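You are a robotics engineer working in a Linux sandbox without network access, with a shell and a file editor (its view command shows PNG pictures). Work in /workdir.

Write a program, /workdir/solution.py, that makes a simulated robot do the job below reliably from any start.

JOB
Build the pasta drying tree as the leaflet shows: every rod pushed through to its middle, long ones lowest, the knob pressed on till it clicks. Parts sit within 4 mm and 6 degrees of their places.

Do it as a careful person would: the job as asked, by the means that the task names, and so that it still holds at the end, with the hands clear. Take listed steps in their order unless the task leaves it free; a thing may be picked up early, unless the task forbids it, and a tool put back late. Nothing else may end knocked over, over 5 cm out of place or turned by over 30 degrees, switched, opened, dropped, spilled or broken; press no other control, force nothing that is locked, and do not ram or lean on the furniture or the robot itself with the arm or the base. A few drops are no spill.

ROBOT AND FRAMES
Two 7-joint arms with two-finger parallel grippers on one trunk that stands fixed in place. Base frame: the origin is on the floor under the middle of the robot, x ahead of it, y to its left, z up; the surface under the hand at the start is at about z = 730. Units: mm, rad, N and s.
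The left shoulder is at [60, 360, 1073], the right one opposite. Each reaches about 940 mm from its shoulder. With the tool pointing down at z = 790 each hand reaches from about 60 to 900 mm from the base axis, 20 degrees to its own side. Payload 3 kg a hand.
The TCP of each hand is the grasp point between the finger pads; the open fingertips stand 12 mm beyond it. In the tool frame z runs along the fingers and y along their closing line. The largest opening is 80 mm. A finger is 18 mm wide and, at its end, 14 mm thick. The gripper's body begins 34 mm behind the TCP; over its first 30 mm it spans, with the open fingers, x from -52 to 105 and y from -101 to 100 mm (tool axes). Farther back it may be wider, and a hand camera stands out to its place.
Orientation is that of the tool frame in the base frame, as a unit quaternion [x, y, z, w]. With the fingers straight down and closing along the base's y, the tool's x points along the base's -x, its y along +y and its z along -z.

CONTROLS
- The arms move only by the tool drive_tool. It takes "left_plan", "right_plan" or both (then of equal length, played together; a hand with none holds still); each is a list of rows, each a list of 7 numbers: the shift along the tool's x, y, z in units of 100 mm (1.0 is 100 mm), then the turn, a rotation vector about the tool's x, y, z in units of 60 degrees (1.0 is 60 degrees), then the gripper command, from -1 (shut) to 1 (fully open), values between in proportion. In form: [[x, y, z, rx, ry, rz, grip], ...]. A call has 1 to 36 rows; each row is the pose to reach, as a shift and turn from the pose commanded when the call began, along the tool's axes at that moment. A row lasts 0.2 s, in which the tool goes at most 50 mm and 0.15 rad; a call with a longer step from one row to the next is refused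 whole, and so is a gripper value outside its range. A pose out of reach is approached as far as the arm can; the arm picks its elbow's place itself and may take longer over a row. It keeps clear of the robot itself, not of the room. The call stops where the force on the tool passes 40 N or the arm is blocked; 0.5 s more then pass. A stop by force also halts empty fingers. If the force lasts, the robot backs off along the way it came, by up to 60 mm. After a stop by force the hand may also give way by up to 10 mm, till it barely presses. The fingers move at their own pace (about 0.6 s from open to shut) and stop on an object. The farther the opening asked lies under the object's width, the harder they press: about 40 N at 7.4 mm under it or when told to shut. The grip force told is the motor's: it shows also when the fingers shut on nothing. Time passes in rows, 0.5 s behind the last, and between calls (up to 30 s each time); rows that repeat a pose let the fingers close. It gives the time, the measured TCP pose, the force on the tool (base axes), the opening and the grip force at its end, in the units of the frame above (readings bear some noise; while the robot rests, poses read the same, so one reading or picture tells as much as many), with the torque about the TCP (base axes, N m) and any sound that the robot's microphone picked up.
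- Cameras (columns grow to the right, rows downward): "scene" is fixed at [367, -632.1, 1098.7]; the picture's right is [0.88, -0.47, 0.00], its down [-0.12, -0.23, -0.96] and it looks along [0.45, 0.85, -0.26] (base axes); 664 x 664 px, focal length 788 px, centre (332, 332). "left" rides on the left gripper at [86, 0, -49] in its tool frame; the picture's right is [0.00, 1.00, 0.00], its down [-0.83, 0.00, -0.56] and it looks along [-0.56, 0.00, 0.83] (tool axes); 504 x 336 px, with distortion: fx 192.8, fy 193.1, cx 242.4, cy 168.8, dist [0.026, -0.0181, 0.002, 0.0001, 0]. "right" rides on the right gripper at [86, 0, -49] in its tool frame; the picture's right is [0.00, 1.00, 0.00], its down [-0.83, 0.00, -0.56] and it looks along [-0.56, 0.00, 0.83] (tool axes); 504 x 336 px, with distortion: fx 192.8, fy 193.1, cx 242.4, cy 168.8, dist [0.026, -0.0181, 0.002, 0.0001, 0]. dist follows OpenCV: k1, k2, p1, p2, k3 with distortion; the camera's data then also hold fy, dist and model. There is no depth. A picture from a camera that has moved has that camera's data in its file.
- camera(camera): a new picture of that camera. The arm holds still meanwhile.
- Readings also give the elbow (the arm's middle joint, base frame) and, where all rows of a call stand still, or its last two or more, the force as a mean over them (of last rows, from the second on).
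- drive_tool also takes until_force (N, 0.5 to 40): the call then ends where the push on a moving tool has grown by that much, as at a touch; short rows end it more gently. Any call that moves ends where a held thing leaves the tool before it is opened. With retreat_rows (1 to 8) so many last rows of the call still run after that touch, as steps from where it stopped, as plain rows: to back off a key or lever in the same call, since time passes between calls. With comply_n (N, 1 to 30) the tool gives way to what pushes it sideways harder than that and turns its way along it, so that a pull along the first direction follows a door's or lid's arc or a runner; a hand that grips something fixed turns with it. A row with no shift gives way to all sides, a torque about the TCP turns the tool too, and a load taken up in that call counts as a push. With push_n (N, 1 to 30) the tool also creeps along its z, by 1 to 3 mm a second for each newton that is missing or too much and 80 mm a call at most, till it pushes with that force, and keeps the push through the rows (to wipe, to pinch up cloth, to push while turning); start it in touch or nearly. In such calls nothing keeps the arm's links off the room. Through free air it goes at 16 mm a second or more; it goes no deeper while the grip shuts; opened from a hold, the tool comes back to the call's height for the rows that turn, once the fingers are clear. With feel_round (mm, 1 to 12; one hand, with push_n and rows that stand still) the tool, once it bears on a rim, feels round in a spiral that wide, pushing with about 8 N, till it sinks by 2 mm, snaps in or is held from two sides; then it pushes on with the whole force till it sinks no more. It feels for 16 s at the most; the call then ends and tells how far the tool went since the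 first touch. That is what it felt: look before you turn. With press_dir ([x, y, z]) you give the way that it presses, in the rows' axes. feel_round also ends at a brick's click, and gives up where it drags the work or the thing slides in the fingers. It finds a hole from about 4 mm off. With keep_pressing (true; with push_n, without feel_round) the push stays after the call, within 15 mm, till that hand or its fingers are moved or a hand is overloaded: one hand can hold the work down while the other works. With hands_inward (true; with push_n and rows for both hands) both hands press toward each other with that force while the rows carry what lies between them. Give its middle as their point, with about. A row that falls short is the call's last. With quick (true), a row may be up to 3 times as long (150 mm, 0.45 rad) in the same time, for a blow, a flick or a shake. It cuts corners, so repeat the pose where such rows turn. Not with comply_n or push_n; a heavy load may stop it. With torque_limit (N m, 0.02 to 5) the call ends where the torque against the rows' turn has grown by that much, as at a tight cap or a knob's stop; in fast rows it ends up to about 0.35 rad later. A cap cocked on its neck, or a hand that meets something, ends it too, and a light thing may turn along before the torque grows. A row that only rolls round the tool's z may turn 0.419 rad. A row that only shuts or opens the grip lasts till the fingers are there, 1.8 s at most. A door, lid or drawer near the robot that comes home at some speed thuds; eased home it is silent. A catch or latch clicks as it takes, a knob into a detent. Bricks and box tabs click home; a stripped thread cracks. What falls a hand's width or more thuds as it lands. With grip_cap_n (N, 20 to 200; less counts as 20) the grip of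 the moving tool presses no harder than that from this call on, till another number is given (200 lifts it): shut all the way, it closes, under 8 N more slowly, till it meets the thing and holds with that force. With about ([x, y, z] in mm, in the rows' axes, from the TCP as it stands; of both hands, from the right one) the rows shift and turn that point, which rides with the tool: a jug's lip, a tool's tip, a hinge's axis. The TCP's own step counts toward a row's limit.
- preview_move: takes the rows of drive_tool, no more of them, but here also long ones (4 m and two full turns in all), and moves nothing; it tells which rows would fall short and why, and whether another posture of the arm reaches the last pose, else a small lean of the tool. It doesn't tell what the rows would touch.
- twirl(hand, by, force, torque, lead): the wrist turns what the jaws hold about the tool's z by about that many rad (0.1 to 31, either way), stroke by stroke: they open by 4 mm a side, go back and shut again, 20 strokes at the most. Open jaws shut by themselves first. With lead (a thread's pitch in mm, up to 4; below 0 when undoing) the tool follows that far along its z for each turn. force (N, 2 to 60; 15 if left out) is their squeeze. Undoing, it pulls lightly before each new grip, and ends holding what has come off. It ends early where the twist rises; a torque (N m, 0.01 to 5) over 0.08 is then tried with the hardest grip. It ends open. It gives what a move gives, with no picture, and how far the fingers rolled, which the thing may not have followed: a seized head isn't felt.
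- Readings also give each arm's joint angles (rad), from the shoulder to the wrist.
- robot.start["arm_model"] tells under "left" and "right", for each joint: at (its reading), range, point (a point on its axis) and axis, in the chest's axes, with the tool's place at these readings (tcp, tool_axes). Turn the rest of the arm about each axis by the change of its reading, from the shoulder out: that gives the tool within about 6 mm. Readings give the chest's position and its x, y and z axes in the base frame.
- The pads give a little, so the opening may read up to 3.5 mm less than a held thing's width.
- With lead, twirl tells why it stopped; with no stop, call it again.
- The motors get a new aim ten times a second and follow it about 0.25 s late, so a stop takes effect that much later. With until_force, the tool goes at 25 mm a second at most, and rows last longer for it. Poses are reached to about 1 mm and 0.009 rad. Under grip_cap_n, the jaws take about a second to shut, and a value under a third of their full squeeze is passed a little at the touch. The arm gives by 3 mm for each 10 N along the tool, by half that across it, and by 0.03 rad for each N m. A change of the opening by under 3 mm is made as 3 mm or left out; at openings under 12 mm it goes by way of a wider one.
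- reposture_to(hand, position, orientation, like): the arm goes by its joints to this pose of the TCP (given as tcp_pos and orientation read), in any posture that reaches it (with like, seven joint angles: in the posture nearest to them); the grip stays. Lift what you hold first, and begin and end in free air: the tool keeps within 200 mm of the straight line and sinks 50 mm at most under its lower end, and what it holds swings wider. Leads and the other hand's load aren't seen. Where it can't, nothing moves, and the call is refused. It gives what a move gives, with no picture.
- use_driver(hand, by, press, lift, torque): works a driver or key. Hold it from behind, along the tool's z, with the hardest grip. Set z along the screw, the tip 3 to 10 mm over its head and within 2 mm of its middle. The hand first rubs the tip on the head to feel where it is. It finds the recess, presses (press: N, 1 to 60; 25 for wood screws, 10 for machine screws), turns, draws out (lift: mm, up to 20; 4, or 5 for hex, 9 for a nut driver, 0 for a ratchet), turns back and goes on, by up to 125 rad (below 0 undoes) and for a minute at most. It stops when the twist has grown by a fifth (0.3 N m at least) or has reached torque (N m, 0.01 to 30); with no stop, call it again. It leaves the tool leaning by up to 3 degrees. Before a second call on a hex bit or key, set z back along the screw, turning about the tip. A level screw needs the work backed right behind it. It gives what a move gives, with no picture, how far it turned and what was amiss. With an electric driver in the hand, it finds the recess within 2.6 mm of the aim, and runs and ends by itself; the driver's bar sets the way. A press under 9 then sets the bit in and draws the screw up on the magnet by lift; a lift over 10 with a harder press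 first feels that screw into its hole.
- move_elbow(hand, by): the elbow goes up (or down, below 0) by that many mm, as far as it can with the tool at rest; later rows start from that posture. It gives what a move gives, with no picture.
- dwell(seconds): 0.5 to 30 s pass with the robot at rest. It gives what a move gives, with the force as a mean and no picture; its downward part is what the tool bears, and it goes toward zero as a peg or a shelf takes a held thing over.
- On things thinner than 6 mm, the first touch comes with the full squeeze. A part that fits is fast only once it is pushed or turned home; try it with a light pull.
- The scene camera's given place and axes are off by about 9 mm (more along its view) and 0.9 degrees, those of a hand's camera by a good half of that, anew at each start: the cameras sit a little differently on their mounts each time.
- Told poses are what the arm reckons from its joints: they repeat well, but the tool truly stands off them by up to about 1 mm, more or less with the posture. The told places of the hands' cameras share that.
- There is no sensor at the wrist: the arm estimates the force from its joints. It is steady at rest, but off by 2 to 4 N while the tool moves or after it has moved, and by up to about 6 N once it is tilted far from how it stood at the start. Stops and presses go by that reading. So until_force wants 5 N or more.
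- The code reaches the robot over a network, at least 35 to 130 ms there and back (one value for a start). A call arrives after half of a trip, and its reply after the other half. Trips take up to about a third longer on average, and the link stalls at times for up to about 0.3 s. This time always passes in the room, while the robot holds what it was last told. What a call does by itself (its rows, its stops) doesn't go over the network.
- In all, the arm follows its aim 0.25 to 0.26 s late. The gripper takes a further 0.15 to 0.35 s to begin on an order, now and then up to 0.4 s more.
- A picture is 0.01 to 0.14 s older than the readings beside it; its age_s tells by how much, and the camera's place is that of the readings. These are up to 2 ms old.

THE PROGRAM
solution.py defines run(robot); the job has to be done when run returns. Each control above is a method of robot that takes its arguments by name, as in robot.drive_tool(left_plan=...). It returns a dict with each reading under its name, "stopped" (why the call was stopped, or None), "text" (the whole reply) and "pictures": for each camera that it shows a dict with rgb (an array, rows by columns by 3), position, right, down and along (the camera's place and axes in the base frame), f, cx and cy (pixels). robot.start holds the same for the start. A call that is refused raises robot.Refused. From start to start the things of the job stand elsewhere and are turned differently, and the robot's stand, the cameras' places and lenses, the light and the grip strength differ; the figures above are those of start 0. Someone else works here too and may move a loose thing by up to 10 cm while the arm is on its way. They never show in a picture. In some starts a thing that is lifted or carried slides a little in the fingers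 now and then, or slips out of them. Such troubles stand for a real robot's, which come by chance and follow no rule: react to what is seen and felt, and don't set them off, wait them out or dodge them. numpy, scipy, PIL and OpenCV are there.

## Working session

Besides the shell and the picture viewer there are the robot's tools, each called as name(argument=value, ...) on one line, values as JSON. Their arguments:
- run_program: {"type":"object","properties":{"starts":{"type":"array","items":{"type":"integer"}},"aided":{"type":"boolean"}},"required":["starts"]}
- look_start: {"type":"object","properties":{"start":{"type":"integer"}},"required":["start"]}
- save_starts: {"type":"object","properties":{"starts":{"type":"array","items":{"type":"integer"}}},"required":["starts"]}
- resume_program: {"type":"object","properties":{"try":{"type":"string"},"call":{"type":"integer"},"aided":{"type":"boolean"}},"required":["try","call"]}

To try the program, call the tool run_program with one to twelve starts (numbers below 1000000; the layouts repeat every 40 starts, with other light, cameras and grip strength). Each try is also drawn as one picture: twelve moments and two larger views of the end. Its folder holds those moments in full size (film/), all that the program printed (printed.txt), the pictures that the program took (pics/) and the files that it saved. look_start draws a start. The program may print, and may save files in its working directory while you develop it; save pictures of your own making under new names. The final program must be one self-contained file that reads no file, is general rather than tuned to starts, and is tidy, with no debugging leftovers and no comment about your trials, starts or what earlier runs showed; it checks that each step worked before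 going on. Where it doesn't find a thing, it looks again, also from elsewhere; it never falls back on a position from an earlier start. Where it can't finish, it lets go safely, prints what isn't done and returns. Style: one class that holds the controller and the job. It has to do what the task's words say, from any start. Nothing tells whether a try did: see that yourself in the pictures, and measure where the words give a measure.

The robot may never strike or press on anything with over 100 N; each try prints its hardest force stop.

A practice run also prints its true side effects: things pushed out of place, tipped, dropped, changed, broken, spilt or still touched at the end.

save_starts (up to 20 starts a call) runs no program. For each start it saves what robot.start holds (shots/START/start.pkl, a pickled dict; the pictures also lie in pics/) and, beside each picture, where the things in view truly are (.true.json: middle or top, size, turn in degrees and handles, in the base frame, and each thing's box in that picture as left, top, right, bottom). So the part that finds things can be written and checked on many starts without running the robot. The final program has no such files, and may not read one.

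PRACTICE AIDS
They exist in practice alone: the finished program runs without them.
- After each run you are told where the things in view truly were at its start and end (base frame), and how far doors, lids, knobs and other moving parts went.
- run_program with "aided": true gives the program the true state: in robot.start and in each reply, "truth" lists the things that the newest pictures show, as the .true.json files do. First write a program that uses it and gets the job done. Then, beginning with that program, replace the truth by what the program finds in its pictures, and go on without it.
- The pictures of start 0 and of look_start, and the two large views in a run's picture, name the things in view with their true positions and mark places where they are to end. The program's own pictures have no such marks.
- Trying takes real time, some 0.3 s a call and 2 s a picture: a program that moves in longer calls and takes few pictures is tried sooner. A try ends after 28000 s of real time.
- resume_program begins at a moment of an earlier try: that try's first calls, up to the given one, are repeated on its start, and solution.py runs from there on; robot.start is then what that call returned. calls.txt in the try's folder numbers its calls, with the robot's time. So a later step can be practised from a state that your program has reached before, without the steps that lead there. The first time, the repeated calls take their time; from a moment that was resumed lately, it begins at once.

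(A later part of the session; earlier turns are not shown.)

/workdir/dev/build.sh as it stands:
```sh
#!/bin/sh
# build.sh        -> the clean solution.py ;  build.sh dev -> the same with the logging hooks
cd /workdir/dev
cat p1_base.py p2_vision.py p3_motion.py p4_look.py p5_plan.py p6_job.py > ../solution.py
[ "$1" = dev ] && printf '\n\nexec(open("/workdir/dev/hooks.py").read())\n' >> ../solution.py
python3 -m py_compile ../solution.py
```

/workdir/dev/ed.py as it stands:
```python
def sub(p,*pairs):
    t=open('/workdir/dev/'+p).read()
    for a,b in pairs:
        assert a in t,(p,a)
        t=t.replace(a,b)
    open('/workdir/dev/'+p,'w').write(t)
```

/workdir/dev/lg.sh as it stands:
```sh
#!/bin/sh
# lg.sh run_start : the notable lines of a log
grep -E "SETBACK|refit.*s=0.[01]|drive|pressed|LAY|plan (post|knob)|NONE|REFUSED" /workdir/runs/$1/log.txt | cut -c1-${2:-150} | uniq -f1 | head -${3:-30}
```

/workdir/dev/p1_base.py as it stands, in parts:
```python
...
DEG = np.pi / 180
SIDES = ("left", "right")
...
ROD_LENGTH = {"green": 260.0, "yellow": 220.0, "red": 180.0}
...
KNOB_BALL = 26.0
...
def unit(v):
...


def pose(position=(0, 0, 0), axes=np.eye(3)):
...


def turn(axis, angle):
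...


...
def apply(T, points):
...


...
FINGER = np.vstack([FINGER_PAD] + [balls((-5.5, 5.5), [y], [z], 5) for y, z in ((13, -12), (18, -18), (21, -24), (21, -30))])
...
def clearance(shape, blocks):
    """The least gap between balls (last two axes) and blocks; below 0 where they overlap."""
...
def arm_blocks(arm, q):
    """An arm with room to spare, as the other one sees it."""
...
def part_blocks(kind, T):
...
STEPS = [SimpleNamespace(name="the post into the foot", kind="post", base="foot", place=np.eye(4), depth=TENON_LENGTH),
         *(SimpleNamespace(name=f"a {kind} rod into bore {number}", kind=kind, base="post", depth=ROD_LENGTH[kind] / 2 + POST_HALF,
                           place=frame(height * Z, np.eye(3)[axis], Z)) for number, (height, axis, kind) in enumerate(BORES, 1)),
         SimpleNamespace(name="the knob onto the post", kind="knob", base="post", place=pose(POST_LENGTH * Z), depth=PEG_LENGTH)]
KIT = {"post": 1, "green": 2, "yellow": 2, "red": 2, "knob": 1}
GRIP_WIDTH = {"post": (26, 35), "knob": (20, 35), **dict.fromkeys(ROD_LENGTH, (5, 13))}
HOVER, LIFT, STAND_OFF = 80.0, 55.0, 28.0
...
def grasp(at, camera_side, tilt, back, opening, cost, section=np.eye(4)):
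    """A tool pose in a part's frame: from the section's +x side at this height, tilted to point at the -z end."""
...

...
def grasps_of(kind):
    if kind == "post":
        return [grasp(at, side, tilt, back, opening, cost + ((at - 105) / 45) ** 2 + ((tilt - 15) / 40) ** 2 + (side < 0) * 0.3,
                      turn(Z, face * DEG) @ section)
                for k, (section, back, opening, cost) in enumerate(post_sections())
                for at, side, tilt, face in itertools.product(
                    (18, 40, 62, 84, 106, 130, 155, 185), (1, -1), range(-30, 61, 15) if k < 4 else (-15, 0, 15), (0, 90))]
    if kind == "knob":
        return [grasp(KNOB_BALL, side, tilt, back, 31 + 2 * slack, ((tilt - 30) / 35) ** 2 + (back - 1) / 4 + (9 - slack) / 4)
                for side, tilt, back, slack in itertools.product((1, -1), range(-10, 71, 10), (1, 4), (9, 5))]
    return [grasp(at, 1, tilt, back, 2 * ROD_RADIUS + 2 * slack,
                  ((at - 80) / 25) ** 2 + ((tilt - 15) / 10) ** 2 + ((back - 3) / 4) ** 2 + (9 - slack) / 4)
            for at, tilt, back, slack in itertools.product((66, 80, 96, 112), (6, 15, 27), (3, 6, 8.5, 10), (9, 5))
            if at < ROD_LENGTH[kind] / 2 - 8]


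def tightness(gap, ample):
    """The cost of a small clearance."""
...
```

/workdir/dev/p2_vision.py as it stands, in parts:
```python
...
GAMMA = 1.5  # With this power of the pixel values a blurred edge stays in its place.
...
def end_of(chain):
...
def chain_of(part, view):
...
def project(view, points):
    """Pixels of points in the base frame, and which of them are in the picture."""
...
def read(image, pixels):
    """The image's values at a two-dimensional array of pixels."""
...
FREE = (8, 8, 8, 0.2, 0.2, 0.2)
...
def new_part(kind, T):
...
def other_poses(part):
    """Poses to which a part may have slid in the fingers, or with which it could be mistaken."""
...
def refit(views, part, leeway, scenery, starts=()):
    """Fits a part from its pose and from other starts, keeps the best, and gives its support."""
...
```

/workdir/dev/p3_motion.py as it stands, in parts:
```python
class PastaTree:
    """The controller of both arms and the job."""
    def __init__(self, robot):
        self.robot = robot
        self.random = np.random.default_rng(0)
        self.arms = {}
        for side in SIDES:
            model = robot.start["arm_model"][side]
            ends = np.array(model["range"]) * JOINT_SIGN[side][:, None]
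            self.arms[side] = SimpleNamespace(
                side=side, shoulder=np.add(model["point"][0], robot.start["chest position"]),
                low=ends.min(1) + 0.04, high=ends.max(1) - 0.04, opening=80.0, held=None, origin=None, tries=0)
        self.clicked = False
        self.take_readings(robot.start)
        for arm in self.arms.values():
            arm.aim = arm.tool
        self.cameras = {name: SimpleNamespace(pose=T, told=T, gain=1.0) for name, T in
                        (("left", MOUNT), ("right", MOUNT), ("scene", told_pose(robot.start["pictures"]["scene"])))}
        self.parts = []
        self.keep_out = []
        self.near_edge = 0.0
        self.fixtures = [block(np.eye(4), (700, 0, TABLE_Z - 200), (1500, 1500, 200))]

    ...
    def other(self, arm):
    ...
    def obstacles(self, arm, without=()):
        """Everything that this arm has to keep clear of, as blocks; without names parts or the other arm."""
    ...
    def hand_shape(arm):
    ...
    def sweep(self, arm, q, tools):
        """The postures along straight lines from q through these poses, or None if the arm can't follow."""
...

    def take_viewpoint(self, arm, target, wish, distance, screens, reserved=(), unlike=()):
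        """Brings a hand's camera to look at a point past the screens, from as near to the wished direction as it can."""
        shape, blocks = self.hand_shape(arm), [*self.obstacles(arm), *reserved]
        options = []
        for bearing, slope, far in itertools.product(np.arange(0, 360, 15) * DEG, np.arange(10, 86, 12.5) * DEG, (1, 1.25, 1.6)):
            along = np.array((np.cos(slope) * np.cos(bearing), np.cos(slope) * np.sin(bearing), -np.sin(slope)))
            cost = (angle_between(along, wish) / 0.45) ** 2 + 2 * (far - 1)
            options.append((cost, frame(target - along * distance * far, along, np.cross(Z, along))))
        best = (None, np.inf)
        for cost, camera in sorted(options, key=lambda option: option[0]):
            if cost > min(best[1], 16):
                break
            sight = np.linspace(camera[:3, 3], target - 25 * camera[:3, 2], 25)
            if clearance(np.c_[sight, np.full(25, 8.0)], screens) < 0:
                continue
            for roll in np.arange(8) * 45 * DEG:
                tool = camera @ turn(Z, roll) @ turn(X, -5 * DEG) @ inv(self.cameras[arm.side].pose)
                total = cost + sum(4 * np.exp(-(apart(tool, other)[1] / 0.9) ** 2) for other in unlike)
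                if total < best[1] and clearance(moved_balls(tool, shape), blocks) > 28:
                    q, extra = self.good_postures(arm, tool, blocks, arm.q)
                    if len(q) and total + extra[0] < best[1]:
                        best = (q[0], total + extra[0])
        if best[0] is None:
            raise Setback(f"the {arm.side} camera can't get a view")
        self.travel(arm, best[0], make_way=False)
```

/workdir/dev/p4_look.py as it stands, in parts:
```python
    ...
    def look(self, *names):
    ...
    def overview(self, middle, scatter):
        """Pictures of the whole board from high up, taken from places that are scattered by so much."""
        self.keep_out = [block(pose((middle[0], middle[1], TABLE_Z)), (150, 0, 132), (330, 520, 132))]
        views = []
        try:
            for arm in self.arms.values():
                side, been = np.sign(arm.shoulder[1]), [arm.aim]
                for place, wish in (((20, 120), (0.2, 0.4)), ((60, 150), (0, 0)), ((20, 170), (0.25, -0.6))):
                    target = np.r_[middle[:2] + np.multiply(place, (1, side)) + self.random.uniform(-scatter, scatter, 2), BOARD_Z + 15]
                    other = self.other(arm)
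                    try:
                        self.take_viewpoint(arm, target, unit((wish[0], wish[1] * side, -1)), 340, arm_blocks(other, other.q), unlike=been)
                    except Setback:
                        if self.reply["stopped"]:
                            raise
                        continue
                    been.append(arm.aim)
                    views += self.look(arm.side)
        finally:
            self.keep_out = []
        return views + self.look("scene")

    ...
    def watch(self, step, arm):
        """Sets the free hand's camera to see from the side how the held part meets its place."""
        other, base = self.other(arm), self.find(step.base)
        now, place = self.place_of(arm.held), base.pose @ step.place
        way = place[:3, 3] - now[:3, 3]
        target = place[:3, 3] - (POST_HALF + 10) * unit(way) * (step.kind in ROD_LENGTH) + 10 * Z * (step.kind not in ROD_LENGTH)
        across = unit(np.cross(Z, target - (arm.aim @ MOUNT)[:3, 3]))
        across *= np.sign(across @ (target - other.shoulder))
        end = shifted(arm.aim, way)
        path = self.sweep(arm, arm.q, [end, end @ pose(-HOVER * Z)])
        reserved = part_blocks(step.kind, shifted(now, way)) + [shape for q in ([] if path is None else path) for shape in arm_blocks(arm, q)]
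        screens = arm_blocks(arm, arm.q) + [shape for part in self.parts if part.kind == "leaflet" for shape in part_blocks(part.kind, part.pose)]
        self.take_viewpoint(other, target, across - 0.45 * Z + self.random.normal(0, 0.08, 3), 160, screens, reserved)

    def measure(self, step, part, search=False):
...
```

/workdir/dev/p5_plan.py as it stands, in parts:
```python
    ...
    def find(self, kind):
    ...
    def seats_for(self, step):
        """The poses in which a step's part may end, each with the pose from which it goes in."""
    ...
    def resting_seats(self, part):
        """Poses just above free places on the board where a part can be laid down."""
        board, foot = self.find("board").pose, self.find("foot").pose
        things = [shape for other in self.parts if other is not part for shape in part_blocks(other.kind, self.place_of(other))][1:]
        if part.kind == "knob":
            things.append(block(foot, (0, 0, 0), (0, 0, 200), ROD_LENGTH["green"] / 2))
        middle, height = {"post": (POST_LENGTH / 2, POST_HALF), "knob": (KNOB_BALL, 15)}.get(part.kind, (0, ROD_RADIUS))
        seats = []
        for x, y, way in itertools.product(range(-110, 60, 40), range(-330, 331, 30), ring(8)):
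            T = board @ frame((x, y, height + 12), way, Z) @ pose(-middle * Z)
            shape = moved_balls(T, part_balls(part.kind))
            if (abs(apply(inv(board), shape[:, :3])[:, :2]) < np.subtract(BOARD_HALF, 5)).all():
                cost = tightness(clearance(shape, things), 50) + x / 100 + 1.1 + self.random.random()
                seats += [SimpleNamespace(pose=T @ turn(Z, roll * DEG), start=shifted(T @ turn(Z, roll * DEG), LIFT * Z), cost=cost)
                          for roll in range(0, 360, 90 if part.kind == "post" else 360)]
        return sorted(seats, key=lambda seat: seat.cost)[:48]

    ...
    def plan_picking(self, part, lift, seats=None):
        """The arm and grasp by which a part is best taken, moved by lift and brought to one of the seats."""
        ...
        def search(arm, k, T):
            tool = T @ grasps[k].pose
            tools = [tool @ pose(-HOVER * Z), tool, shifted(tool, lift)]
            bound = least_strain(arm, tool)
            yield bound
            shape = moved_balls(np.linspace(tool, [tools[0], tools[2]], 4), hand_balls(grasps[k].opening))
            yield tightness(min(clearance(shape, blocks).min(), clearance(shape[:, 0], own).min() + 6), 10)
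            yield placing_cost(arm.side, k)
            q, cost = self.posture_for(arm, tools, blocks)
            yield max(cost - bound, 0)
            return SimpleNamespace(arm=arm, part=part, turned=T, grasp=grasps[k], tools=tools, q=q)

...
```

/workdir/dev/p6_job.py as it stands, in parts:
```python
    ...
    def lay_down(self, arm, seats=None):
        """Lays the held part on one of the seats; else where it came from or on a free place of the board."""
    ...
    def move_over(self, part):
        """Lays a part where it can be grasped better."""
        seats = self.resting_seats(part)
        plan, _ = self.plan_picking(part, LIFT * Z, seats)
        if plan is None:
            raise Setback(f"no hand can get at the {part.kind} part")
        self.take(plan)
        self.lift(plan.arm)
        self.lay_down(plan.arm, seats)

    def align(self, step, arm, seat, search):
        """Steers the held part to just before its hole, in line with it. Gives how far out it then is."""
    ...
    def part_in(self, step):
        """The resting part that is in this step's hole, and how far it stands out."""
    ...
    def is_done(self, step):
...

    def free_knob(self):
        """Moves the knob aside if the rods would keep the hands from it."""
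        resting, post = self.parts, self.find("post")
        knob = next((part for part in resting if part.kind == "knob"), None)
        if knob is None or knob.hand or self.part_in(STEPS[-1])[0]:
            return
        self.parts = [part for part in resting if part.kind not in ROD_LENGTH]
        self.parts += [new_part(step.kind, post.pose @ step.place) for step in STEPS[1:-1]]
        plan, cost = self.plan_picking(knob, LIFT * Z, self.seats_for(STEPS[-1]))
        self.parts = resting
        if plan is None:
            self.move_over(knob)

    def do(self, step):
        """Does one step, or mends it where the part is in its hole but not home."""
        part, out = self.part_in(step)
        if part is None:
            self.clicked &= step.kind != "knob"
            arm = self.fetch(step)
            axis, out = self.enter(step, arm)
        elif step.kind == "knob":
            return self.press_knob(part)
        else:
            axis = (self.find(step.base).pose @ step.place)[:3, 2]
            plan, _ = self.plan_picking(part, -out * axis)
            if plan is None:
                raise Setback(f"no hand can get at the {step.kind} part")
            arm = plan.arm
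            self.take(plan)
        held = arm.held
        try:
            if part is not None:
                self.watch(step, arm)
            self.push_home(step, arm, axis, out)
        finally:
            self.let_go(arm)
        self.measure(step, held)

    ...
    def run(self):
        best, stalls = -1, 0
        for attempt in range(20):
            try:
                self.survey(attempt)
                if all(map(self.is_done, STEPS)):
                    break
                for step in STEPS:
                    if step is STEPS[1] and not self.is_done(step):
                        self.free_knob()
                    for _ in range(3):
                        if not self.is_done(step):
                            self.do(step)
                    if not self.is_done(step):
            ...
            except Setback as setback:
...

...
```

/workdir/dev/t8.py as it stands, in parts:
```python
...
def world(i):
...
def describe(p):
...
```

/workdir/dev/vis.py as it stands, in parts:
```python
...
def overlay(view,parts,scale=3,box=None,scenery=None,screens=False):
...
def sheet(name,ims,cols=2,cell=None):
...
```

View /workdir/dev/v/m.png

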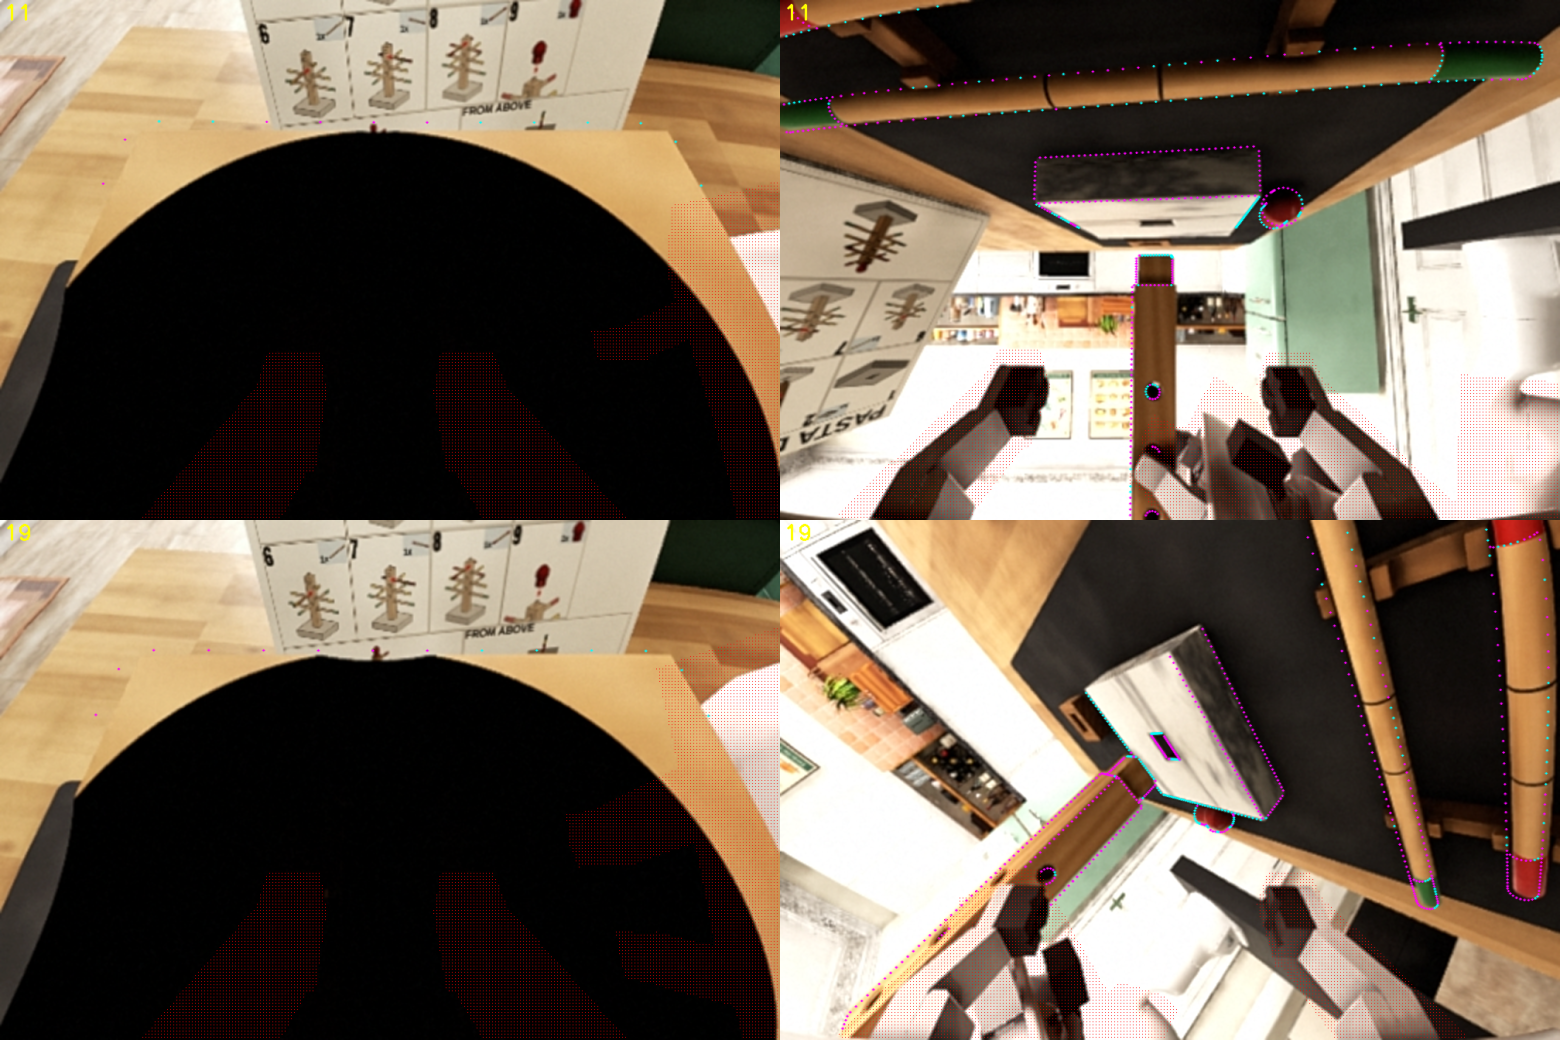

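```bash
cd /workdir/dev && python3 - <<'E'
from ed import sub
sub('p1_base.py',
('"knob": (20, 35)','"knob": (20, 44)'),
('''        return [grasp(KNOB_BALL, side, tilt, back, 31 + 2 * slack, ((tilt - 30) / 35) ** 2 + (back - 1) / 4 + (9 - slack) / 4)
                for side, tilt, back, slack in itertools.product((1, -1), range(-10, 71, 10), (1, 4), (9, 5))]
''','''        ways = ((0, KNOB_BALL, 31, 0), (-25, KNOB_BALL, 35, 4), (25, KNOB_BALL, 35, 4), (90, 20.5, 41, 5))
        return [grasp(0, side, tilt, back, width + 2 * slack,
                      cost + ((tilt - 30 * (skew < 90)) / 35) ** 2 + (back / 5) ** 2 + (9 - slack) / 4,
                      pose(at * Z) @ turn(X, skew * DEG))
                for (skew, at, width, cost), side, tilt, back, slack in itertools.product(
                    ways, (1, -1), (-50, -30, *range(-10, 71, 10)), (1, 4, 7.5), (9, 5))]
'''))
sub('p5_plan.py',
('''            yield tightness(min(clearance(shape, blocks).min(), clearance(shape[:, 0], own).min() + 6), 10)
''','''            fingers, palm = np.split(shape[:, 0], [2 * len(FINGER)], 1)
            yield tightness(min(clearance(shape, blocks).min(), clearance(fingers, own).min() + 6), 10)
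            yield tightness(clearance(palm, own).min() - 3, 12)
'''),
('''                cost = tightness(clearance(shape, things), 50) + x / 100 + 1.1 + self.random.random()
''','''                cost = tightness(clearance(shape, things), 50) + x / 100 + 1.1 + self.random.random()
                cost += (part.kind == "knob") * 1.5 * (1 + way[0])
'''))
sub('p3_motion.py',
('''    def take_viewpoint(self, arm, target, wish, distance, screens, reserved=(), unlike=()):
        """Brings a hand's camera to look at a point past the screens, from as near to the wished direction as it can."""
        shape, blocks = self.hand_shape(arm), [*self.obstacles(arm), *reserved]
''','''    def take_viewpoint(self, arm, sights, wish, distance, reserved=(), unlike=()):
        """Brings a hand's camera to look from as near to the wished direction as it can.

        sights pairs points with the blocks that must not hide them; the camera aims at the first.
        """
        shape, blocks, target = self.hand_shape(arm), [*self.obstacles(arm), *reserved], sights[0][0]
'''),
('np.arange(10, 86, 12.5) * DEG','np.arange(21, 86, 10.5) * DEG'),
('''            sight = np.linspace(camera[:3, 3], target - 25 * camera[:3, 2], 25)
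            if clearance(np.c_[sight, np.full(25, 8.0)], screens) < 0:
                continue
''','''            lines = [(np.linspace(camera[:3, 3], point, 25)[:-4], screens) for point, screens in sights]
            if any(clearance(np.c_[line, np.full(len(line), 8.0)], screens) < 0 for line, screens in lines):
                continue
'''))
sub('p4_look.py',
('''self.take_viewpoint(arm, target, unit((wish[0], wish[1] * side, -1)), 340, arm_blocks(other, other.q), unlike=been)''',
 '''self.take_viewpoint(arm, [(target, arm_blocks(other, other.q))], (wish[0], wish[1] * side, -1), 340, unlike=been)'''),
('''        screens = arm_blocks(arm, arm.q) + [shape for part in self.parts if part.kind == "leaflet" for shape in part_blocks(part.kind, part.pose)]
        self.take_viewpoint(other, target, across - 0.45 * Z + self.random.normal(0, 0.08, 3), 160, screens, reserved)
''','''        leaflet = [shape for part in self.parts if part.kind == "leaflet" for shape in part_blocks(part.kind, part.pose)]
        sights = [(target, arm_blocks(arm, arm.q) + leaflet)]
        if step.kind in ROD_LENGTH and path is not None:
            outward = np.sign(place[:3, 2] @ (place - arm.aim)[:3, 3]) * place[:3, 2]
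            sights.append((place[:3, 3] + 50 * outward, arm_blocks(arm, self.sweep(arm, arm.q, [end])[-1])))
        self.take_viewpoint(other, sights, across - 0.45 * Z + self.random.normal(0, 0.08, 3), 160, reserved)
'''))
t=open('p6_job.py').read(); a=t.index('    def free_knob'); b=t.index('    def do(self')
t=t[:a]+'''    def knob_is_free(self, knob):
        """Whether a hand will still get at the knob with ease once the post and the rods are in."""
        resting, foot = self.parts, self.find("foot").pose
        self.parts = [part for part in resting if part.kind not in ("post", *ROD_LENGTH)]
        self.parts += [new_part(step.kind, foot @ step.place) for step in STEPS[:-1]]
        cost = self.plan_picking(knob, LIFT * Z, self.seats_for(STEPS[-1]))[1]
        self.parts = resting
        return cost < 6.5

    def free_knob(self):
        """Moves the knob aside, twice at the most, if the tree would be in its way."""
        knob = next((part for part in self.parts if part.kind == "knob"), None)
        if knob and not self.part_in(STEPS[-1])[0] and all(arm.held is None for arm in self.arms.values()):
            while self.knob_moves < 2 and not self.knob_is_free(knob):
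                self.knob_moves += 1
                self.move_over(knob)

'''+t[b:]
open('p6_job.py','w').write(t)
sub('p6_job.py',
('''                for step in STEPS:
                    if step is STEPS[1] and not self.is_done(step):
                        self.free_knob()
''','''                if not self.is_done(STEPS[1]):
                    self.free_knob()
                for step in STEPS:
'''),
('''        self.lay_down(plan.arm, seats)
''','''        self.lay_down(plan.arm, seats)
        refit(self.look(*SIDES, "scene"), part, FREE, self.parts, other_poses(part))
'''))
sub('p3_motion.py',("        self.clicked = False\n","        self.clicked = False\n        self.knob_moves = 0\n"))
E
cat > t18.py <<'E'
from rd import *
from t8 import world,describe
import t8
for i in eval(sys.argv[1]):
    w=world(i); s=PastaTree(w.robot); s.parts=w.parts
    k=[p for p in s.parts if p.kind=='knob']; 
    if not k: print(i,'no knob'); continue
    k=k[0]; t=time.time(); log=[]
    f=s.plan_picking
    def g(*a):
        r=f(*a); log.append(r); return r
    s.plan_picking=g
    free=s.knob_is_free(k); txt=f'{i} c{log[-1][1]:.1f} {log[-1][0] and describe(log[-1][0])} {time.time()-t:.0f}s'
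    if not free:
        p,c=f(k,LIFT*Z,s.resting_seats(k)); txt+=f' RELOC c{c:.1f} {p and describe(p)} skew{p and np.degrees(np.arcsin(p.grasp.pose[2,1])):.0f} {time.time()-t:.0f}s'
    post=[p for p in s.parts if p.kind=='post']
    if post: t=time.time(); p,c=f(post[0],LIFT*Z,s.seats_for(STEPS[0])); txt+=f' | post c{c:.1f} {p and describe(p)} {time.time()-t:.0f}s'
    print(txt,flush=True)
E
(python3 t18.py "range(20)" > /tmp/a.txt 2>&1 & python3 t18.py "range(20,40)" > /tmp/b.txt 2>&1; wait); cat /tmp/a.txt /tmp/b.txt | sed 's/ q4 [0-9.]*//g'
```

```text
0 c3.1 l at26 tilt-0 cam-1 lean-0 back4 1s | post cinf None 2s
1 c3.1 l at26 tilt-0 cam-1 lean-0 back4 2s | post c2.6 l at106 tilt-0 cam+1 lean1 back7 1s
2 c9.0 l at26 tilt-10 cam+1 lean0 back1 8s RELOC c5.0 l at26 tilt-0 cam-1 lean-0 back4 skew0 10s | post c2.0 l at132 tilt15 cam+1 lean-0 back7 1s
3 cinf None 16s RELOC c8.0 l at20 tilt-0 cam-1 lean5 back8 skew-90 26s | post c3.3 l at158 tilt30 cam+1 lean-0 back7 1s
4 c3.4 l at26 tilt-0 cam+1 lean1 back4 1s | post c7.0 l at84 tilt-0 cam+1 lean-14 back12 1s
5 c3.2 l at27 tilt10 cam-1 lean-1 back4 1s | post c3.1 l at132 tilt15 cam+1 lean1 back7 0s
6 c2.8 l at27 tilt10 cam+1 lean1 back4 1s | post c2.0 l at106 tilt-0 cam+1 lean0 back7 0s
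7 c2.3 l at27 tilt10 cam+1 lean-0 back4 1s | post c2.2 l at130 tilt-0 cam+1 lean-1 back7 0s
8 c2.7 l at27 tilt10 cam+1 lean1 back4 1s | post c6.2 l at130 tilt-0 cam+1 lean0 back7 2s
9 c2.7 l at27 tilt10 cam+1 lean0 back4 1s | post c5.6 l at84 tilt-0 cam+1 lean1 back7 1s
10 c2.7 l at27 tilt10 cam+1 lean-1 back4 1s | post c9.7 l at84 tilt-0 cam+1 lean-18 back15 2s
11 c3.1 l at27 tilt10 cam+1 lean-1 back4 1s | post c5.8 l at106 tilt-0 cam+1 lean-14 back12 1s
12 c2.6 l at27 tilt10 cam+1 lean0 back4 1s | post c9.6 l at158 tilt15 cam+1 lean13 back12 2s
13 c4.3 l at27 tilt10 cam+1 lean-1 back4 2s | post c4.9 l at104 tilt-15 cam+1 lean0 back7 1s
14 cinf None 12s RELOC c7.5 l at26 tilt-0 cam+1 lean-2 back4 skew25 18s | post c12.2 l at126 tilt-15 cam+1 lean20 back14 3s
15 c3.1 l at27 tilt10 cam+1 lean1 back4 1s | post c7.3 l at110 tilt15 cam+1 lean-17 back15 1s
16 c3.0 l at27 tilt10 cam+1 lean0 back4 1s | post c1.8 l at106 tilt-0 cam+1 lean0 back7 0s
17 c16.2 l at25 tilt-9 cam-1 lean2 back4 11s RELOC c7.8 l at26 tilt-0 cam+1 lean-2 back4 skew25 16s | post c2.3 l at106 tilt-0 cam+1 lean0 back7 0s
18 c3.0 l at27 tilt10 cam+1 lean-0 back4 1s | post c1.8 l at106 tilt-0 cam+1 lean0 back7 0s
19 c2.9 l at27 tilt10 cam+1 lean0 back4 1s | post c12.3 l at106 tilt-0 cam+1 lean23 back16 2s
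20 c3.1 l at27 tilt10 cam+1 lean-1 back4 2s | post c1.7 l at132 tilt15 cam+1 lean0 back7 1s
21 c3.4 l at26 tilt-0 cam+1 lean-0 back4 1s | post c4.4 l at104 tilt-15 cam+1 lean0 back7 1s
22 c4.7 l at27 tilt20 cam+1 lean-1 back4 2s | post c2.1 l at106 tilt-0 cam+1 lean0 back7 0s
23 c3.6 l at26 tilt-0 cam-1 lean-0 back4 1s | post c6.7 l at106 tilt-0 cam+1 lean-13 back12 1s
24 c3.1 l at27 tilt10 cam+1 lean1 back4 2s | post c2.8 l at104 tilt-15 cam+1 lean0 back7 0s
25 c3.4 l at29 tilt20 cam-1 lean-0 back7 2s | post c2.7 l at106 tilt-0 cam+1 lean0 back2 1s
26 c3.0 l at27 tilt10 cam+1 lean-0 back4 1s | post c1.8 l at132 tilt15 cam+1 lean0 back7 0s
27 c6.9 l at25 tilt-10 cam+1 lean0 back4 5s RELOC c3.0 l at26 tilt-0 cam+1 lean0 back4 skew0 7s | post c3.9 l at155 tilt-0 cam+1 lean0 back7 1s
28 c3.3 l at27 tilt10 cam+1 lean1 back4 2s | post c4.8 l at187 tilt15 cam+1 lean0 back7 1s
29 c3.4 l at26 tilt-0 cam+1 lean-0 back4 1s | post c1.7 l at132 tilt15 cam+1 lean0 back7 0s
30 c3.1 l at27 tilt10 cam+1 lean-1 back4 1s | post c5.0 l at187 tilt15 cam+1 lean0 back7 1s
31 c3.1 l at27 tilt10 cam+1 lean-0 back4 1s | post c11.8 l at125 tilt-15 cam+1 lean-13 back19 3s
32 c7.1 l at25 tilt-10 cam+1 lean1 back4 5s RELOC c3.1 l at26 tilt-0 cam-1 lean-1 back4 skew0 7s | post c1.7 l at132 tilt15 cam+1 lean0 back7 0s
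33 c3.2 l at26 tilt-0 cam+1 lean-0 back4 1s | post c1.8 l at132 tilt15 cam+1 lean0 back7 0s
34 c3.2 l at27 tilt10 cam+1 lean0 back4 1s | post c3.4 l at106 tilt-0 cam+1 lean0 back7 1s
35 c2.9 l at27 tilt10 cam+1 lean0 back4 1s | post c6.7 l at84 tilt-0 cam+1 lean-13 back12 2s
36 c4.2 r at30 tilt30 cam+1 lean0 back8 2s | post c2.5 l at106 tilt-0 cam+1 lean0 back7 1s
37 c3.2 l at27 tilt10 cam+1 lean-1 back4 2s | post c6.3 l at132 tilt15 cam+1 lean0 back7 1s
38 c3.0 l at27 tilt10 cam+1 lean0 back4 1s | post c2.2 l at132 tilt15 cam+1 lean0 back7 1s
39 c2.0 l at27 tilt10 cam+1 lean15 back4 1s | post c2.8 l at104 tilt-15 cam+1 lean0 back7 0s
```

```bash
cd /workdir && dev/build.sh dev
```

```text
(no output)
```

run_program(starts=[43,54,40], aided=true)

```text
start 43: the program ran to its end; ended at 548 s after 457 calls; force stops 0; side effects: none; picture: runs/024_start43/film.png
truly, at the start (base frame, mm): marble foot middle [729.0, 59.0, 757.0], turned -84.0 degrees; drying tree post middle [826.0, 179.0, 865.0], turned -99.0 degrees; long drying rod middle [760.0, -215.0, 759.0], turned 6.0 degrees; long drying rod middle [746.0, -95.0, 759.0], turned 6.0 degrees; medium drying rod middle [768.0, -294.0, 759.0], turned 6.0 degrees; medium drying rod middle [755.0, -175.0, 759.0], turned 6.0 degrees; short drying rod middle [751.0, -135.0, 759.0], turned 6.0 degrees; short drying rod middle [764.0, -254.0, 759.0], turned 6.0 degrees; top knob middle [621.0, 65.0, 757.0], turned -25.0 degrees; black work board middle [730.0, 49.0, 746.0], turned -84.0 degrees
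truly, at the end (base frame, mm): marble foot middle [729.0, 59.0, 757.0], turned -84.0 degrees; drying tree post middle [729.0, 59.0, 871.0], turned -84.0 degrees; long drying rod middle [729.0, 58.0, 873.0], turned 6.0 degrees; long drying rod middle [728.0, 59.0, 851.0], turned 96.0 degrees; medium drying rod middle [729.0, 60.0, 917.0], turned 6.0 degrees; medium drying rod middle [728.0, 59.0, 895.0], turned 96.0 degrees; short drying rod middle [728.0, 60.0, 939.0], turned 96.0 degrees; short drying rod middle [729.0, 59.0, 961.0], turned 6.0 degrees; top knob middle [729.0, 59.0, 1003.0], turned 89.0 degrees
The drying tree is built.

start 54: the program ran to its end; ended at 576 s after 505 calls; force stops 0; side effects: none; picture: runs/024_start54/film.png
truly, at the start (base frame, mm): marble foot middle [785.0, 130.0, 757.0], turned -85.0 degrees; drying tree post middle [891.0, 196.0, 758.0], turned 174.0 degrees; long drying rod middle [808.0, -144.0, 759.0], turned 5.0 degrees; long drying rod middle [798.0, -24.0, 759.0], turned 5.0 degrees; medium drying rod middle [815.0, -223.0, 759.0], turned 5.0 degrees; medium drying rod middle [805.0, -104.0, 759.0], turned 5.0 degrees; short drying rod middle [802.0, -64.0, 759.0], turned 5.0 degrees; short drying rod middle [812.0, -183.0, 759.0], turned 5.0 degrees; top knob middle [680.0, 133.0, 757.0], turned -41.0 degrees
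truly, at the end (base frame, mm): marble foot middle [785.0, 130.0, 757.0], turned -85.0 degrees; drying tree post middle [785.0, 130.0, 871.0], turned 95.0 degrees; long drying rod middle [785.0, 131.0, 873.0], turned 4.0 degrees; long drying rod middle [785.0, 130.0, 851.0], turned 94.0 degrees; medium drying rod middle [785.0, 132.0, 895.0], turned 95.0 degrees; medium drying rod middle [785.0, 131.0, 917.0], turned 5.0 degrees; short drying rod middle [787.0, 131.0, 961.0], turned 5.0 degrees; short drying rod middle [785.0, 131.0, 939.0], turned 95.0 degrees; top knob middle [785.0, 130.0, 1003.0], turned 73.0 degrees
Setback: the knob part does not go into its hole; looking again.
REFUSED it found no way there; nothing moved
The drying tree is built.

start 40: the program ran to its end; ended at 367 s after 165 calls; force stops 0; side effects: none; picture: runs/024_start40/film.png
truly, at the start (base frame, mm): marble foot middle [757.0, 196.0, 757.0], turned -87.0 degrees; drying tree post middle [933.0, 276.0, 746.0], turned 157.0 degrees; long drying rod middle [772.0, -78.0, 759.0], turned 3.0 degrees; long drying rod middle [766.0, 42.0, 759.0], turned 3.0 degrees; medium drying rod middle [777.0, -158.0, 759.0], turned 3.0 degrees; medium drying rod middle [770.0, -38.0, 759.0], turned 3.0 degrees; short drying rod middle [768.0, 2.0, 759.0], turned 3.0 degrees; short drying rod middle [775.0, -118.0, 759.0], turned 3.0 degrees; top knob middle [692.0, 377.0, 757.0], turned 6.0 degrees; black work board middle [758.0, 186.0, 746.0], turned -87.0 degrees
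truly, at the end (base frame, mm): marble foot middle [757.0, 196.0, 757.0], turned -87.0 degrees; drying tree post middle [933.0, 276.0, 746.0], turned 157.0 degrees; long drying rod middle [772.0, -78.0, 759.0], turned 3.0 degrees; long drying rod middle [766.0, 42.0, 759.0], turned 3.0 degrees; medium drying rod middle [777.0, -158.0, 759.0], turned 3.0 degrees; medium drying rod middle [770.0, -38.0, 759.0], turned 3.0 degrees; short drying rod middle [768.0, 2.0, 759.0], turned 3.0 degrees; short drying rod middle [775.0, -118.0, 759.0], turned 3.0 degrees; top knob middle [692.0, 377.0, 757.0], turned 6.0 degrees
Setback: no hand can get at the post part; looking again.
Setback: no hand can get at the post part; looking again.
Setback: no hand can get at the post part; looking again.
Setback: no hand can get at the post part; looking again.
Setback: no hand can get at the post part; looking again.
Setback: no hand can get at the post part; looking again.
Not done: the post into the foot; a green rod into bore 1; a green rod into bore 2; a yellow rod into bore 3; a yellow rod into bore 4; a red rod into bore 5; a red rod into bore 6; the knob onto the post
```

```bash
cd /workdir; for s in 43 54 40; do echo == $s; dev/lg.sh 024_start$s 150 16; done
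```

```text
== 43
  34.0 plan knob NONE 15s
  34.0 plan knob left at20 tilt-0 cam-1 lean4 op59 c7.7 8s at [621.2  64.8 764.8]
  79.8 LAY DOWN
  87.7  drive left False stopped in row 7 (left hand): the force on the tool changed by as much as was asked; the c [] F [1.  0.  0.2] left 3.4 w 40.5
  90.9 plan knob left at27 tilt10 cam+1 lean0 op49 c3.0 2s at [608.3 217.4 760.3]
  90.9 plan post left at158 tilt30 cam+1 lean-0 op50 c3.3 1s at [820.3 180.6 925.1]
 446.2 plan knob left at27 tilt10 cam+1 lean0 op49 c3.0 1s at [608.3 217.4 760.3]
 488.0  drive left True None ['heard: snap'] F [-0.4  2.  14.1] left 7.2 w 29.7 []
== 54
  28.4 plan knob NONE 12s
  28.4 plan knob left at26 tilt-0 cam+1 lean-1 op53 c6.9 4s at [684.4 129.6 761. ]
  71.3 LAY DOWN
  81.8  drive left False stopped in row 8 (left hand): the force on the tool changed by as much as was asked; the c [] F [ 0.6 -0.6 -0.8] left 5.3 w 3
  85.0 plan knob left at27 tilt10 cam+1 lean0 op49 c1.9 1s at [661.7 287.  762.2]
  85.0 plan post left at151 tilt-15 cam+1 lean18 op41 c12.2 4s at [895.1 248.7 772.9]
 392.7 plan knob left at27 tilt10 cam+1 lean0 op49 c1.9 1s at [661.7 287.  762.2]
 426.0  drive left False stopped in row 3 (left hand): the force on the tool changed by as much as was asked; the c [] F [-3.3  1.2 -3.7] left 7.2 w 2
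 431.2  drive left False stopped in row 3 (left hand): the force on the tool changed by as much as was asked; the c [] F [-2.9  1.9 -3. ] left 8.2 w 2
 438.8  drive left False stopped in row 3 (left hand): the force on the tool changed by as much as was asked; the c [] F [-5.4  1.2 -5. ] left 6.6 w 2
 440.1 SETBACK the knob part does not go into its hole ['do', 'enter']
 518.1  drive left True None ['heard: snap'] F [-1.8  1.5 13. ] left 7.8 w 29.2 []
== 40
  30.7 plan knob left at26 tilt-0 cam-1 lean-0 op49 c3.0 1s at [695.3 372.3 761.4]
  30.7 plan post NONE 2s
  30.7 SETBACK no hand can get at the post part ['do', 'fetch', 'move_over']
 102.1 plan knob left at26 tilt-0 cam-1 lean-0 op49 c3.1 1s at [695.7 372.2 761.4]
 102.1 plan post NONE 2s
 102.1 SETBACK no hand can get at the post part ['do', 'fetch', 'move_over']
 164.7 plan knob left at26 tilt-0 cam-1 lean-0 op49 c3.3 1s at [695.8 372.8 761. ]
 164.7 plan post NONE 2s
 164.7 SETBACK no hand can get at the post part ['do', 'fetch', 'move_over']
 227.4 plan knob left at26 tilt-0 cam-1 lean-0 op49 c3.0 1s at [695.6 372.4 761.6]
 227.4 plan post NONE 2s
 227.4 SETBACK no hand can get at the post part ['do', 'fetch', 'move_over']
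 282.4 plan knob left at26 tilt-0 cam-1 lean-0 op49 c3.2 1s at [695.6 372.5 761.3]
 282.4 plan post NONE 2s
 282.4 SETBACK no hand can get at the post part ['do', 'fetch', 'move_over']
 337.7 plan knob left at26 tilt-0 cam-1 lean-0 op49 c3.1 1s at [695.6 372.5 761.3]
```

```bash
cd /workdir; sed -n '/DO the knob/,$p' runs/024_start54/log.txt | grep -v SURVEY | cut -c1-175 | head -40
```

```text
 392.7 DO the knob onto the post
 392.7 plan knob left at27 tilt10 cam+1 lean0 op49 c1.9 1s at [661.7 287.  762.2]
 399.4  refit#89 knob  s=0.47 n=94 moved [ 0.5 -0.3  5. ] [-0.5 -0.   0. ]
 402.1  refit#90 knob  s=0.38 n=86 moved [0.1 0.2 0.2] [-0.1 -0.2  0. ]
 406.6  took w 29.2 err [-5.4 -0.2  0.8]
 408.1  refit#91 knob held s=0.28 n=57 moved [-2.5 -0.3  2. ] [-1.2  2.2 -0. ]
 420.0  watch 0s cam [ 610.8  134.3 1094.5] holder z [ 0.1 -1.  -0.2]
 420.0  refit#92 knob held s=0.29 n=76 moved [ 4.3  0.8 -0.7] [ 3.5 -8.3 -0.3]
 420.0  meas#92 out=39.4 tip [-0.1 -4.3] ang=6.02 s 0.27/53 0.33/22 0.17/15 0.51/113 base [785.2 130.8 982.4] F [-4.5  1.2 -4.2]
 421.9  meas#93 out=17.0 tip [2.  3.9] ang=5.70 s 0.27/48 0.29/30 0.25/27 0.51/92 base [785.4 131.  982.3] F [-3.6 -0.2 -4.4]
 423.4  meas#94 out=17.3 tip [1.  0.5] ang=1.59 s 0.28/47 0.32/26 0.31/20 0.49/94 base [785.5 131.  982.2] F [-2.9  1.2 -5.2]
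 424.4  meas#95 out=18.5 tip [-1.  -0.3] ang=1.50 s 0.30/43 0.34/25 0.28/17 0.51/95 base [785.5 131.1 982.1] F [-2.6  1.6 -5.1]
 426.0  drive left False stopped in row 3 (left hand): the force on the tool changed by as much as was asked; the c [] F [-3.3  1.2 -3.7] left 7.2 w 29.2 []
 426.0  meas#96 out=11.0 tip [-1.4  0.3] ang=2.82 s 0.31/44 0.36/25 0.31/21 0.48/85 base [785.2 130.9 982.1] F [-3.3  1.2 -3.7]
 427.4  meas#97 out=28.5 tip [ 1.  -0.2] ang=0.26 s 0.26/47 0.31/27 0.17/18 0.49/112 base [785.6 130.9 982. ] F [-3.5  1.6 -4.4]
 428.6  meas#98 out=18.3 tip [0.1 1.2] ang=0.87 s 0.26/48 0.32/25 0.29/18 0.51/96 base [785.8 131.1 982. ] F [-3.5  1.6 -4.1]
 429.6  meas#99 out=18.3 tip [-0.9 -0.5] ang=3.54 s 0.30/43 0.35/25 0.32/18 0.50/94 base [785.6 131.1 982. ] F [-3.3  1.5 -4.3]
 431.2  drive left False stopped in row 3 (left hand): the force on the tool changed by as much as was asked; the c [] F [-2.9  1.9 -3. ] left 8.2 w 29.2 []
 431.2  meas#100 out=11.6 tip [-1.  -0.4] ang=3.74 s 0.31/44 0.37/26 0.36/21 0.49/86 base [785.4 130.8 981.9] F [-2.9  1.9 -3. ]
 432.6  meas#101 out=26.8 tip [-1.5 -1.1] ang=3.41 s 0.31/44 0.27/25 0.25/15 0.49/110 base [785.5 131.  982. ] F [-2.7  0.9 -5.7]
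 433.7  meas#102 out=18.7 tip [-0.4 -4.3] ang=9.10 s 0.31/50 0.29/23 0.00/0 0.49/96 base [786.  130.9 982. ] F [-3.2  0.9 -6.2]
 435.5  meas#103 out=18.9 tip [0.2 3.3] ang=6.47 s 0.29/48 0.30/30 0.26/27 0.49/97 base [785.5 130.9 981.9] F [-4.2  1.  -3. ]
 437.1  meas#104 out=17.3 tip [0.1 0.4] ang=1.75 s 0.29/45 0.33/25 0.30/19 0.50/92 base [785.6 131.  981.9] F [-4.   0.7 -4.3]
 438.8  drive left False stopped in row 3 (left hand): the force on the tool changed by as much as was asked; the c [] F [-5.4  1.2 -5. ] left 6.6 w 29.2 []
 438.8  meas#105 out=11.2 tip [-0.   0.4] ang=2.09 s 0.30/44 0.37/24 0.33/21 0.49/84 base [785.6 130.9 981.9] F [-5.4  1.2 -5. ]
 440.1 SETBACK the knob part does not go into its hole ['do', 'enter']
 481.8 DO the knob onto the post
 506.6  watch 0s cam [ 661.9   66.7 1076.8] holder z [ 0.1 -1.  -0.2]
 506.6  refit#113 knob held s=0.41 n=86 moved [ 3.4 -2.3  1. ] [-2.9 -5.7  0.1]
 506.6  meas#113 out=41.2 tip [-4.8 -5. ] ang=9.14 s 0.30/51 0.50/34 0.02/2 0.41/126 base [783.9 129.9 982.6] F [-2.7  0.4 -3.7]
 508.7  meas#114 out=19.0 tip [-0.9  0.4] ang=6.90 s 0.26/52 0.48/38 0.22/23 0.38/108 base [785.  130.7 982.3] F [-3.7  1.7 -3.6]
 510.3  meas#115 out=18.6 tip [2.8 1. ] ang=6.50 s 0.25/51 0.47/36 0.30/22 0.39/109 base [785.2 130.9 982. ] F [-4.6  0.6 -4.8]
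 511.9  meas#116 out=17.2 tip [-1.  -1.2] ang=2.91 s 0.27/50 0.49/36 0.14/28 0.39/107 base [784.8 130.3 982. ] F [-3.8  0.3 -4.8]
 513.1  meas#117 out=18.8 tip [0.5 0.8] ang=1.92 s 0.26/52 0.47/36 0.26/22 0.40/110 base [785.2 130.9 981.8] F [-3.8 -0.1 -4.9]
 514.5  meas#118 out=3.6 tip [-1.1 -0.3] ang=0.96 s 0.24/53 0.45/34 0.24/29 0.38/97 base [784.4 129.9 981.7] F [-3.6  0.4 -4. ]
 518.1  drive left True None ['heard: snap'] F [-1.8  1.5 13. ] left 7.8 w 29.2 []
 522.6  meas#119 out=-0.5 tip [-0.2 -0.2] ang=0.82 s 0.42/43 0.51/41 0.51/90 0.40/96 base [784.8 130.5 981.8] F 
```

View /workdir/start0/pics/000_scene.png

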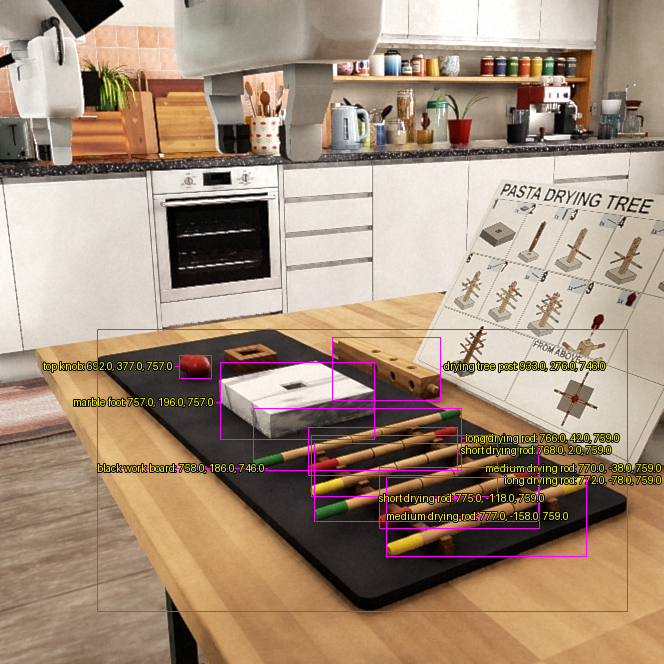

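```bash
cd /workdir/dev && cat > t19.py <<'E'
"""t19.py run n n ... : raw and overlaid crops round the held part's leading end, both hand cameras"""
from rd import *
import sys,os
ims=[]
for n in map(int,sys.argv[2:]):
    s,V=at(sys.argv[1],n,1); part=next(p for p in s.parts if p.hand)
    V=sorted(V[:2],key=lambda v:v.chain[-1] is not s.cameras[part.hand.side])
    for v in V:
        T=end_of(chain_of(part,v)); lead={'post':24,'knob':-12}.get(part.kind) if part.kind not in ROD_LENGTH else ROD_LENGTH[part.kind]/2
        P=apply(T,-lead*Z); c=project(v,P)[0]; r=int(float(os.environ.get('R',36))*193/np.linalg.norm(P-end_of(v.chain)[:3,3])); k=max(190//r,2)+1
        raw=cv2.resize((255*v.rgb**(1/GAMMA)).astype(np.uint8),None,fx=k,fy=k,interpolation=cv2.INTER_CUBIC)
        im=overlay(v,[p for p in s.parts if p.kind not in('board','leaflet')],k,scenery=s.parts)
        for a in (raw,im):
            a=cv2.resize(cv2.getRectSubPix(a,(2*r*k,2*r*k),tuple(map(float,c*k))),(385,385),interpolation=cv2.INTER_AREA); cv2.putText(a,str(n),(5,25),0,.8,(255,255,0),2); ims.append(a)
sheet('m',ims,4)
E
python3 t19.py 024_start54 95 102 104 117
```

```text
(no output)
```

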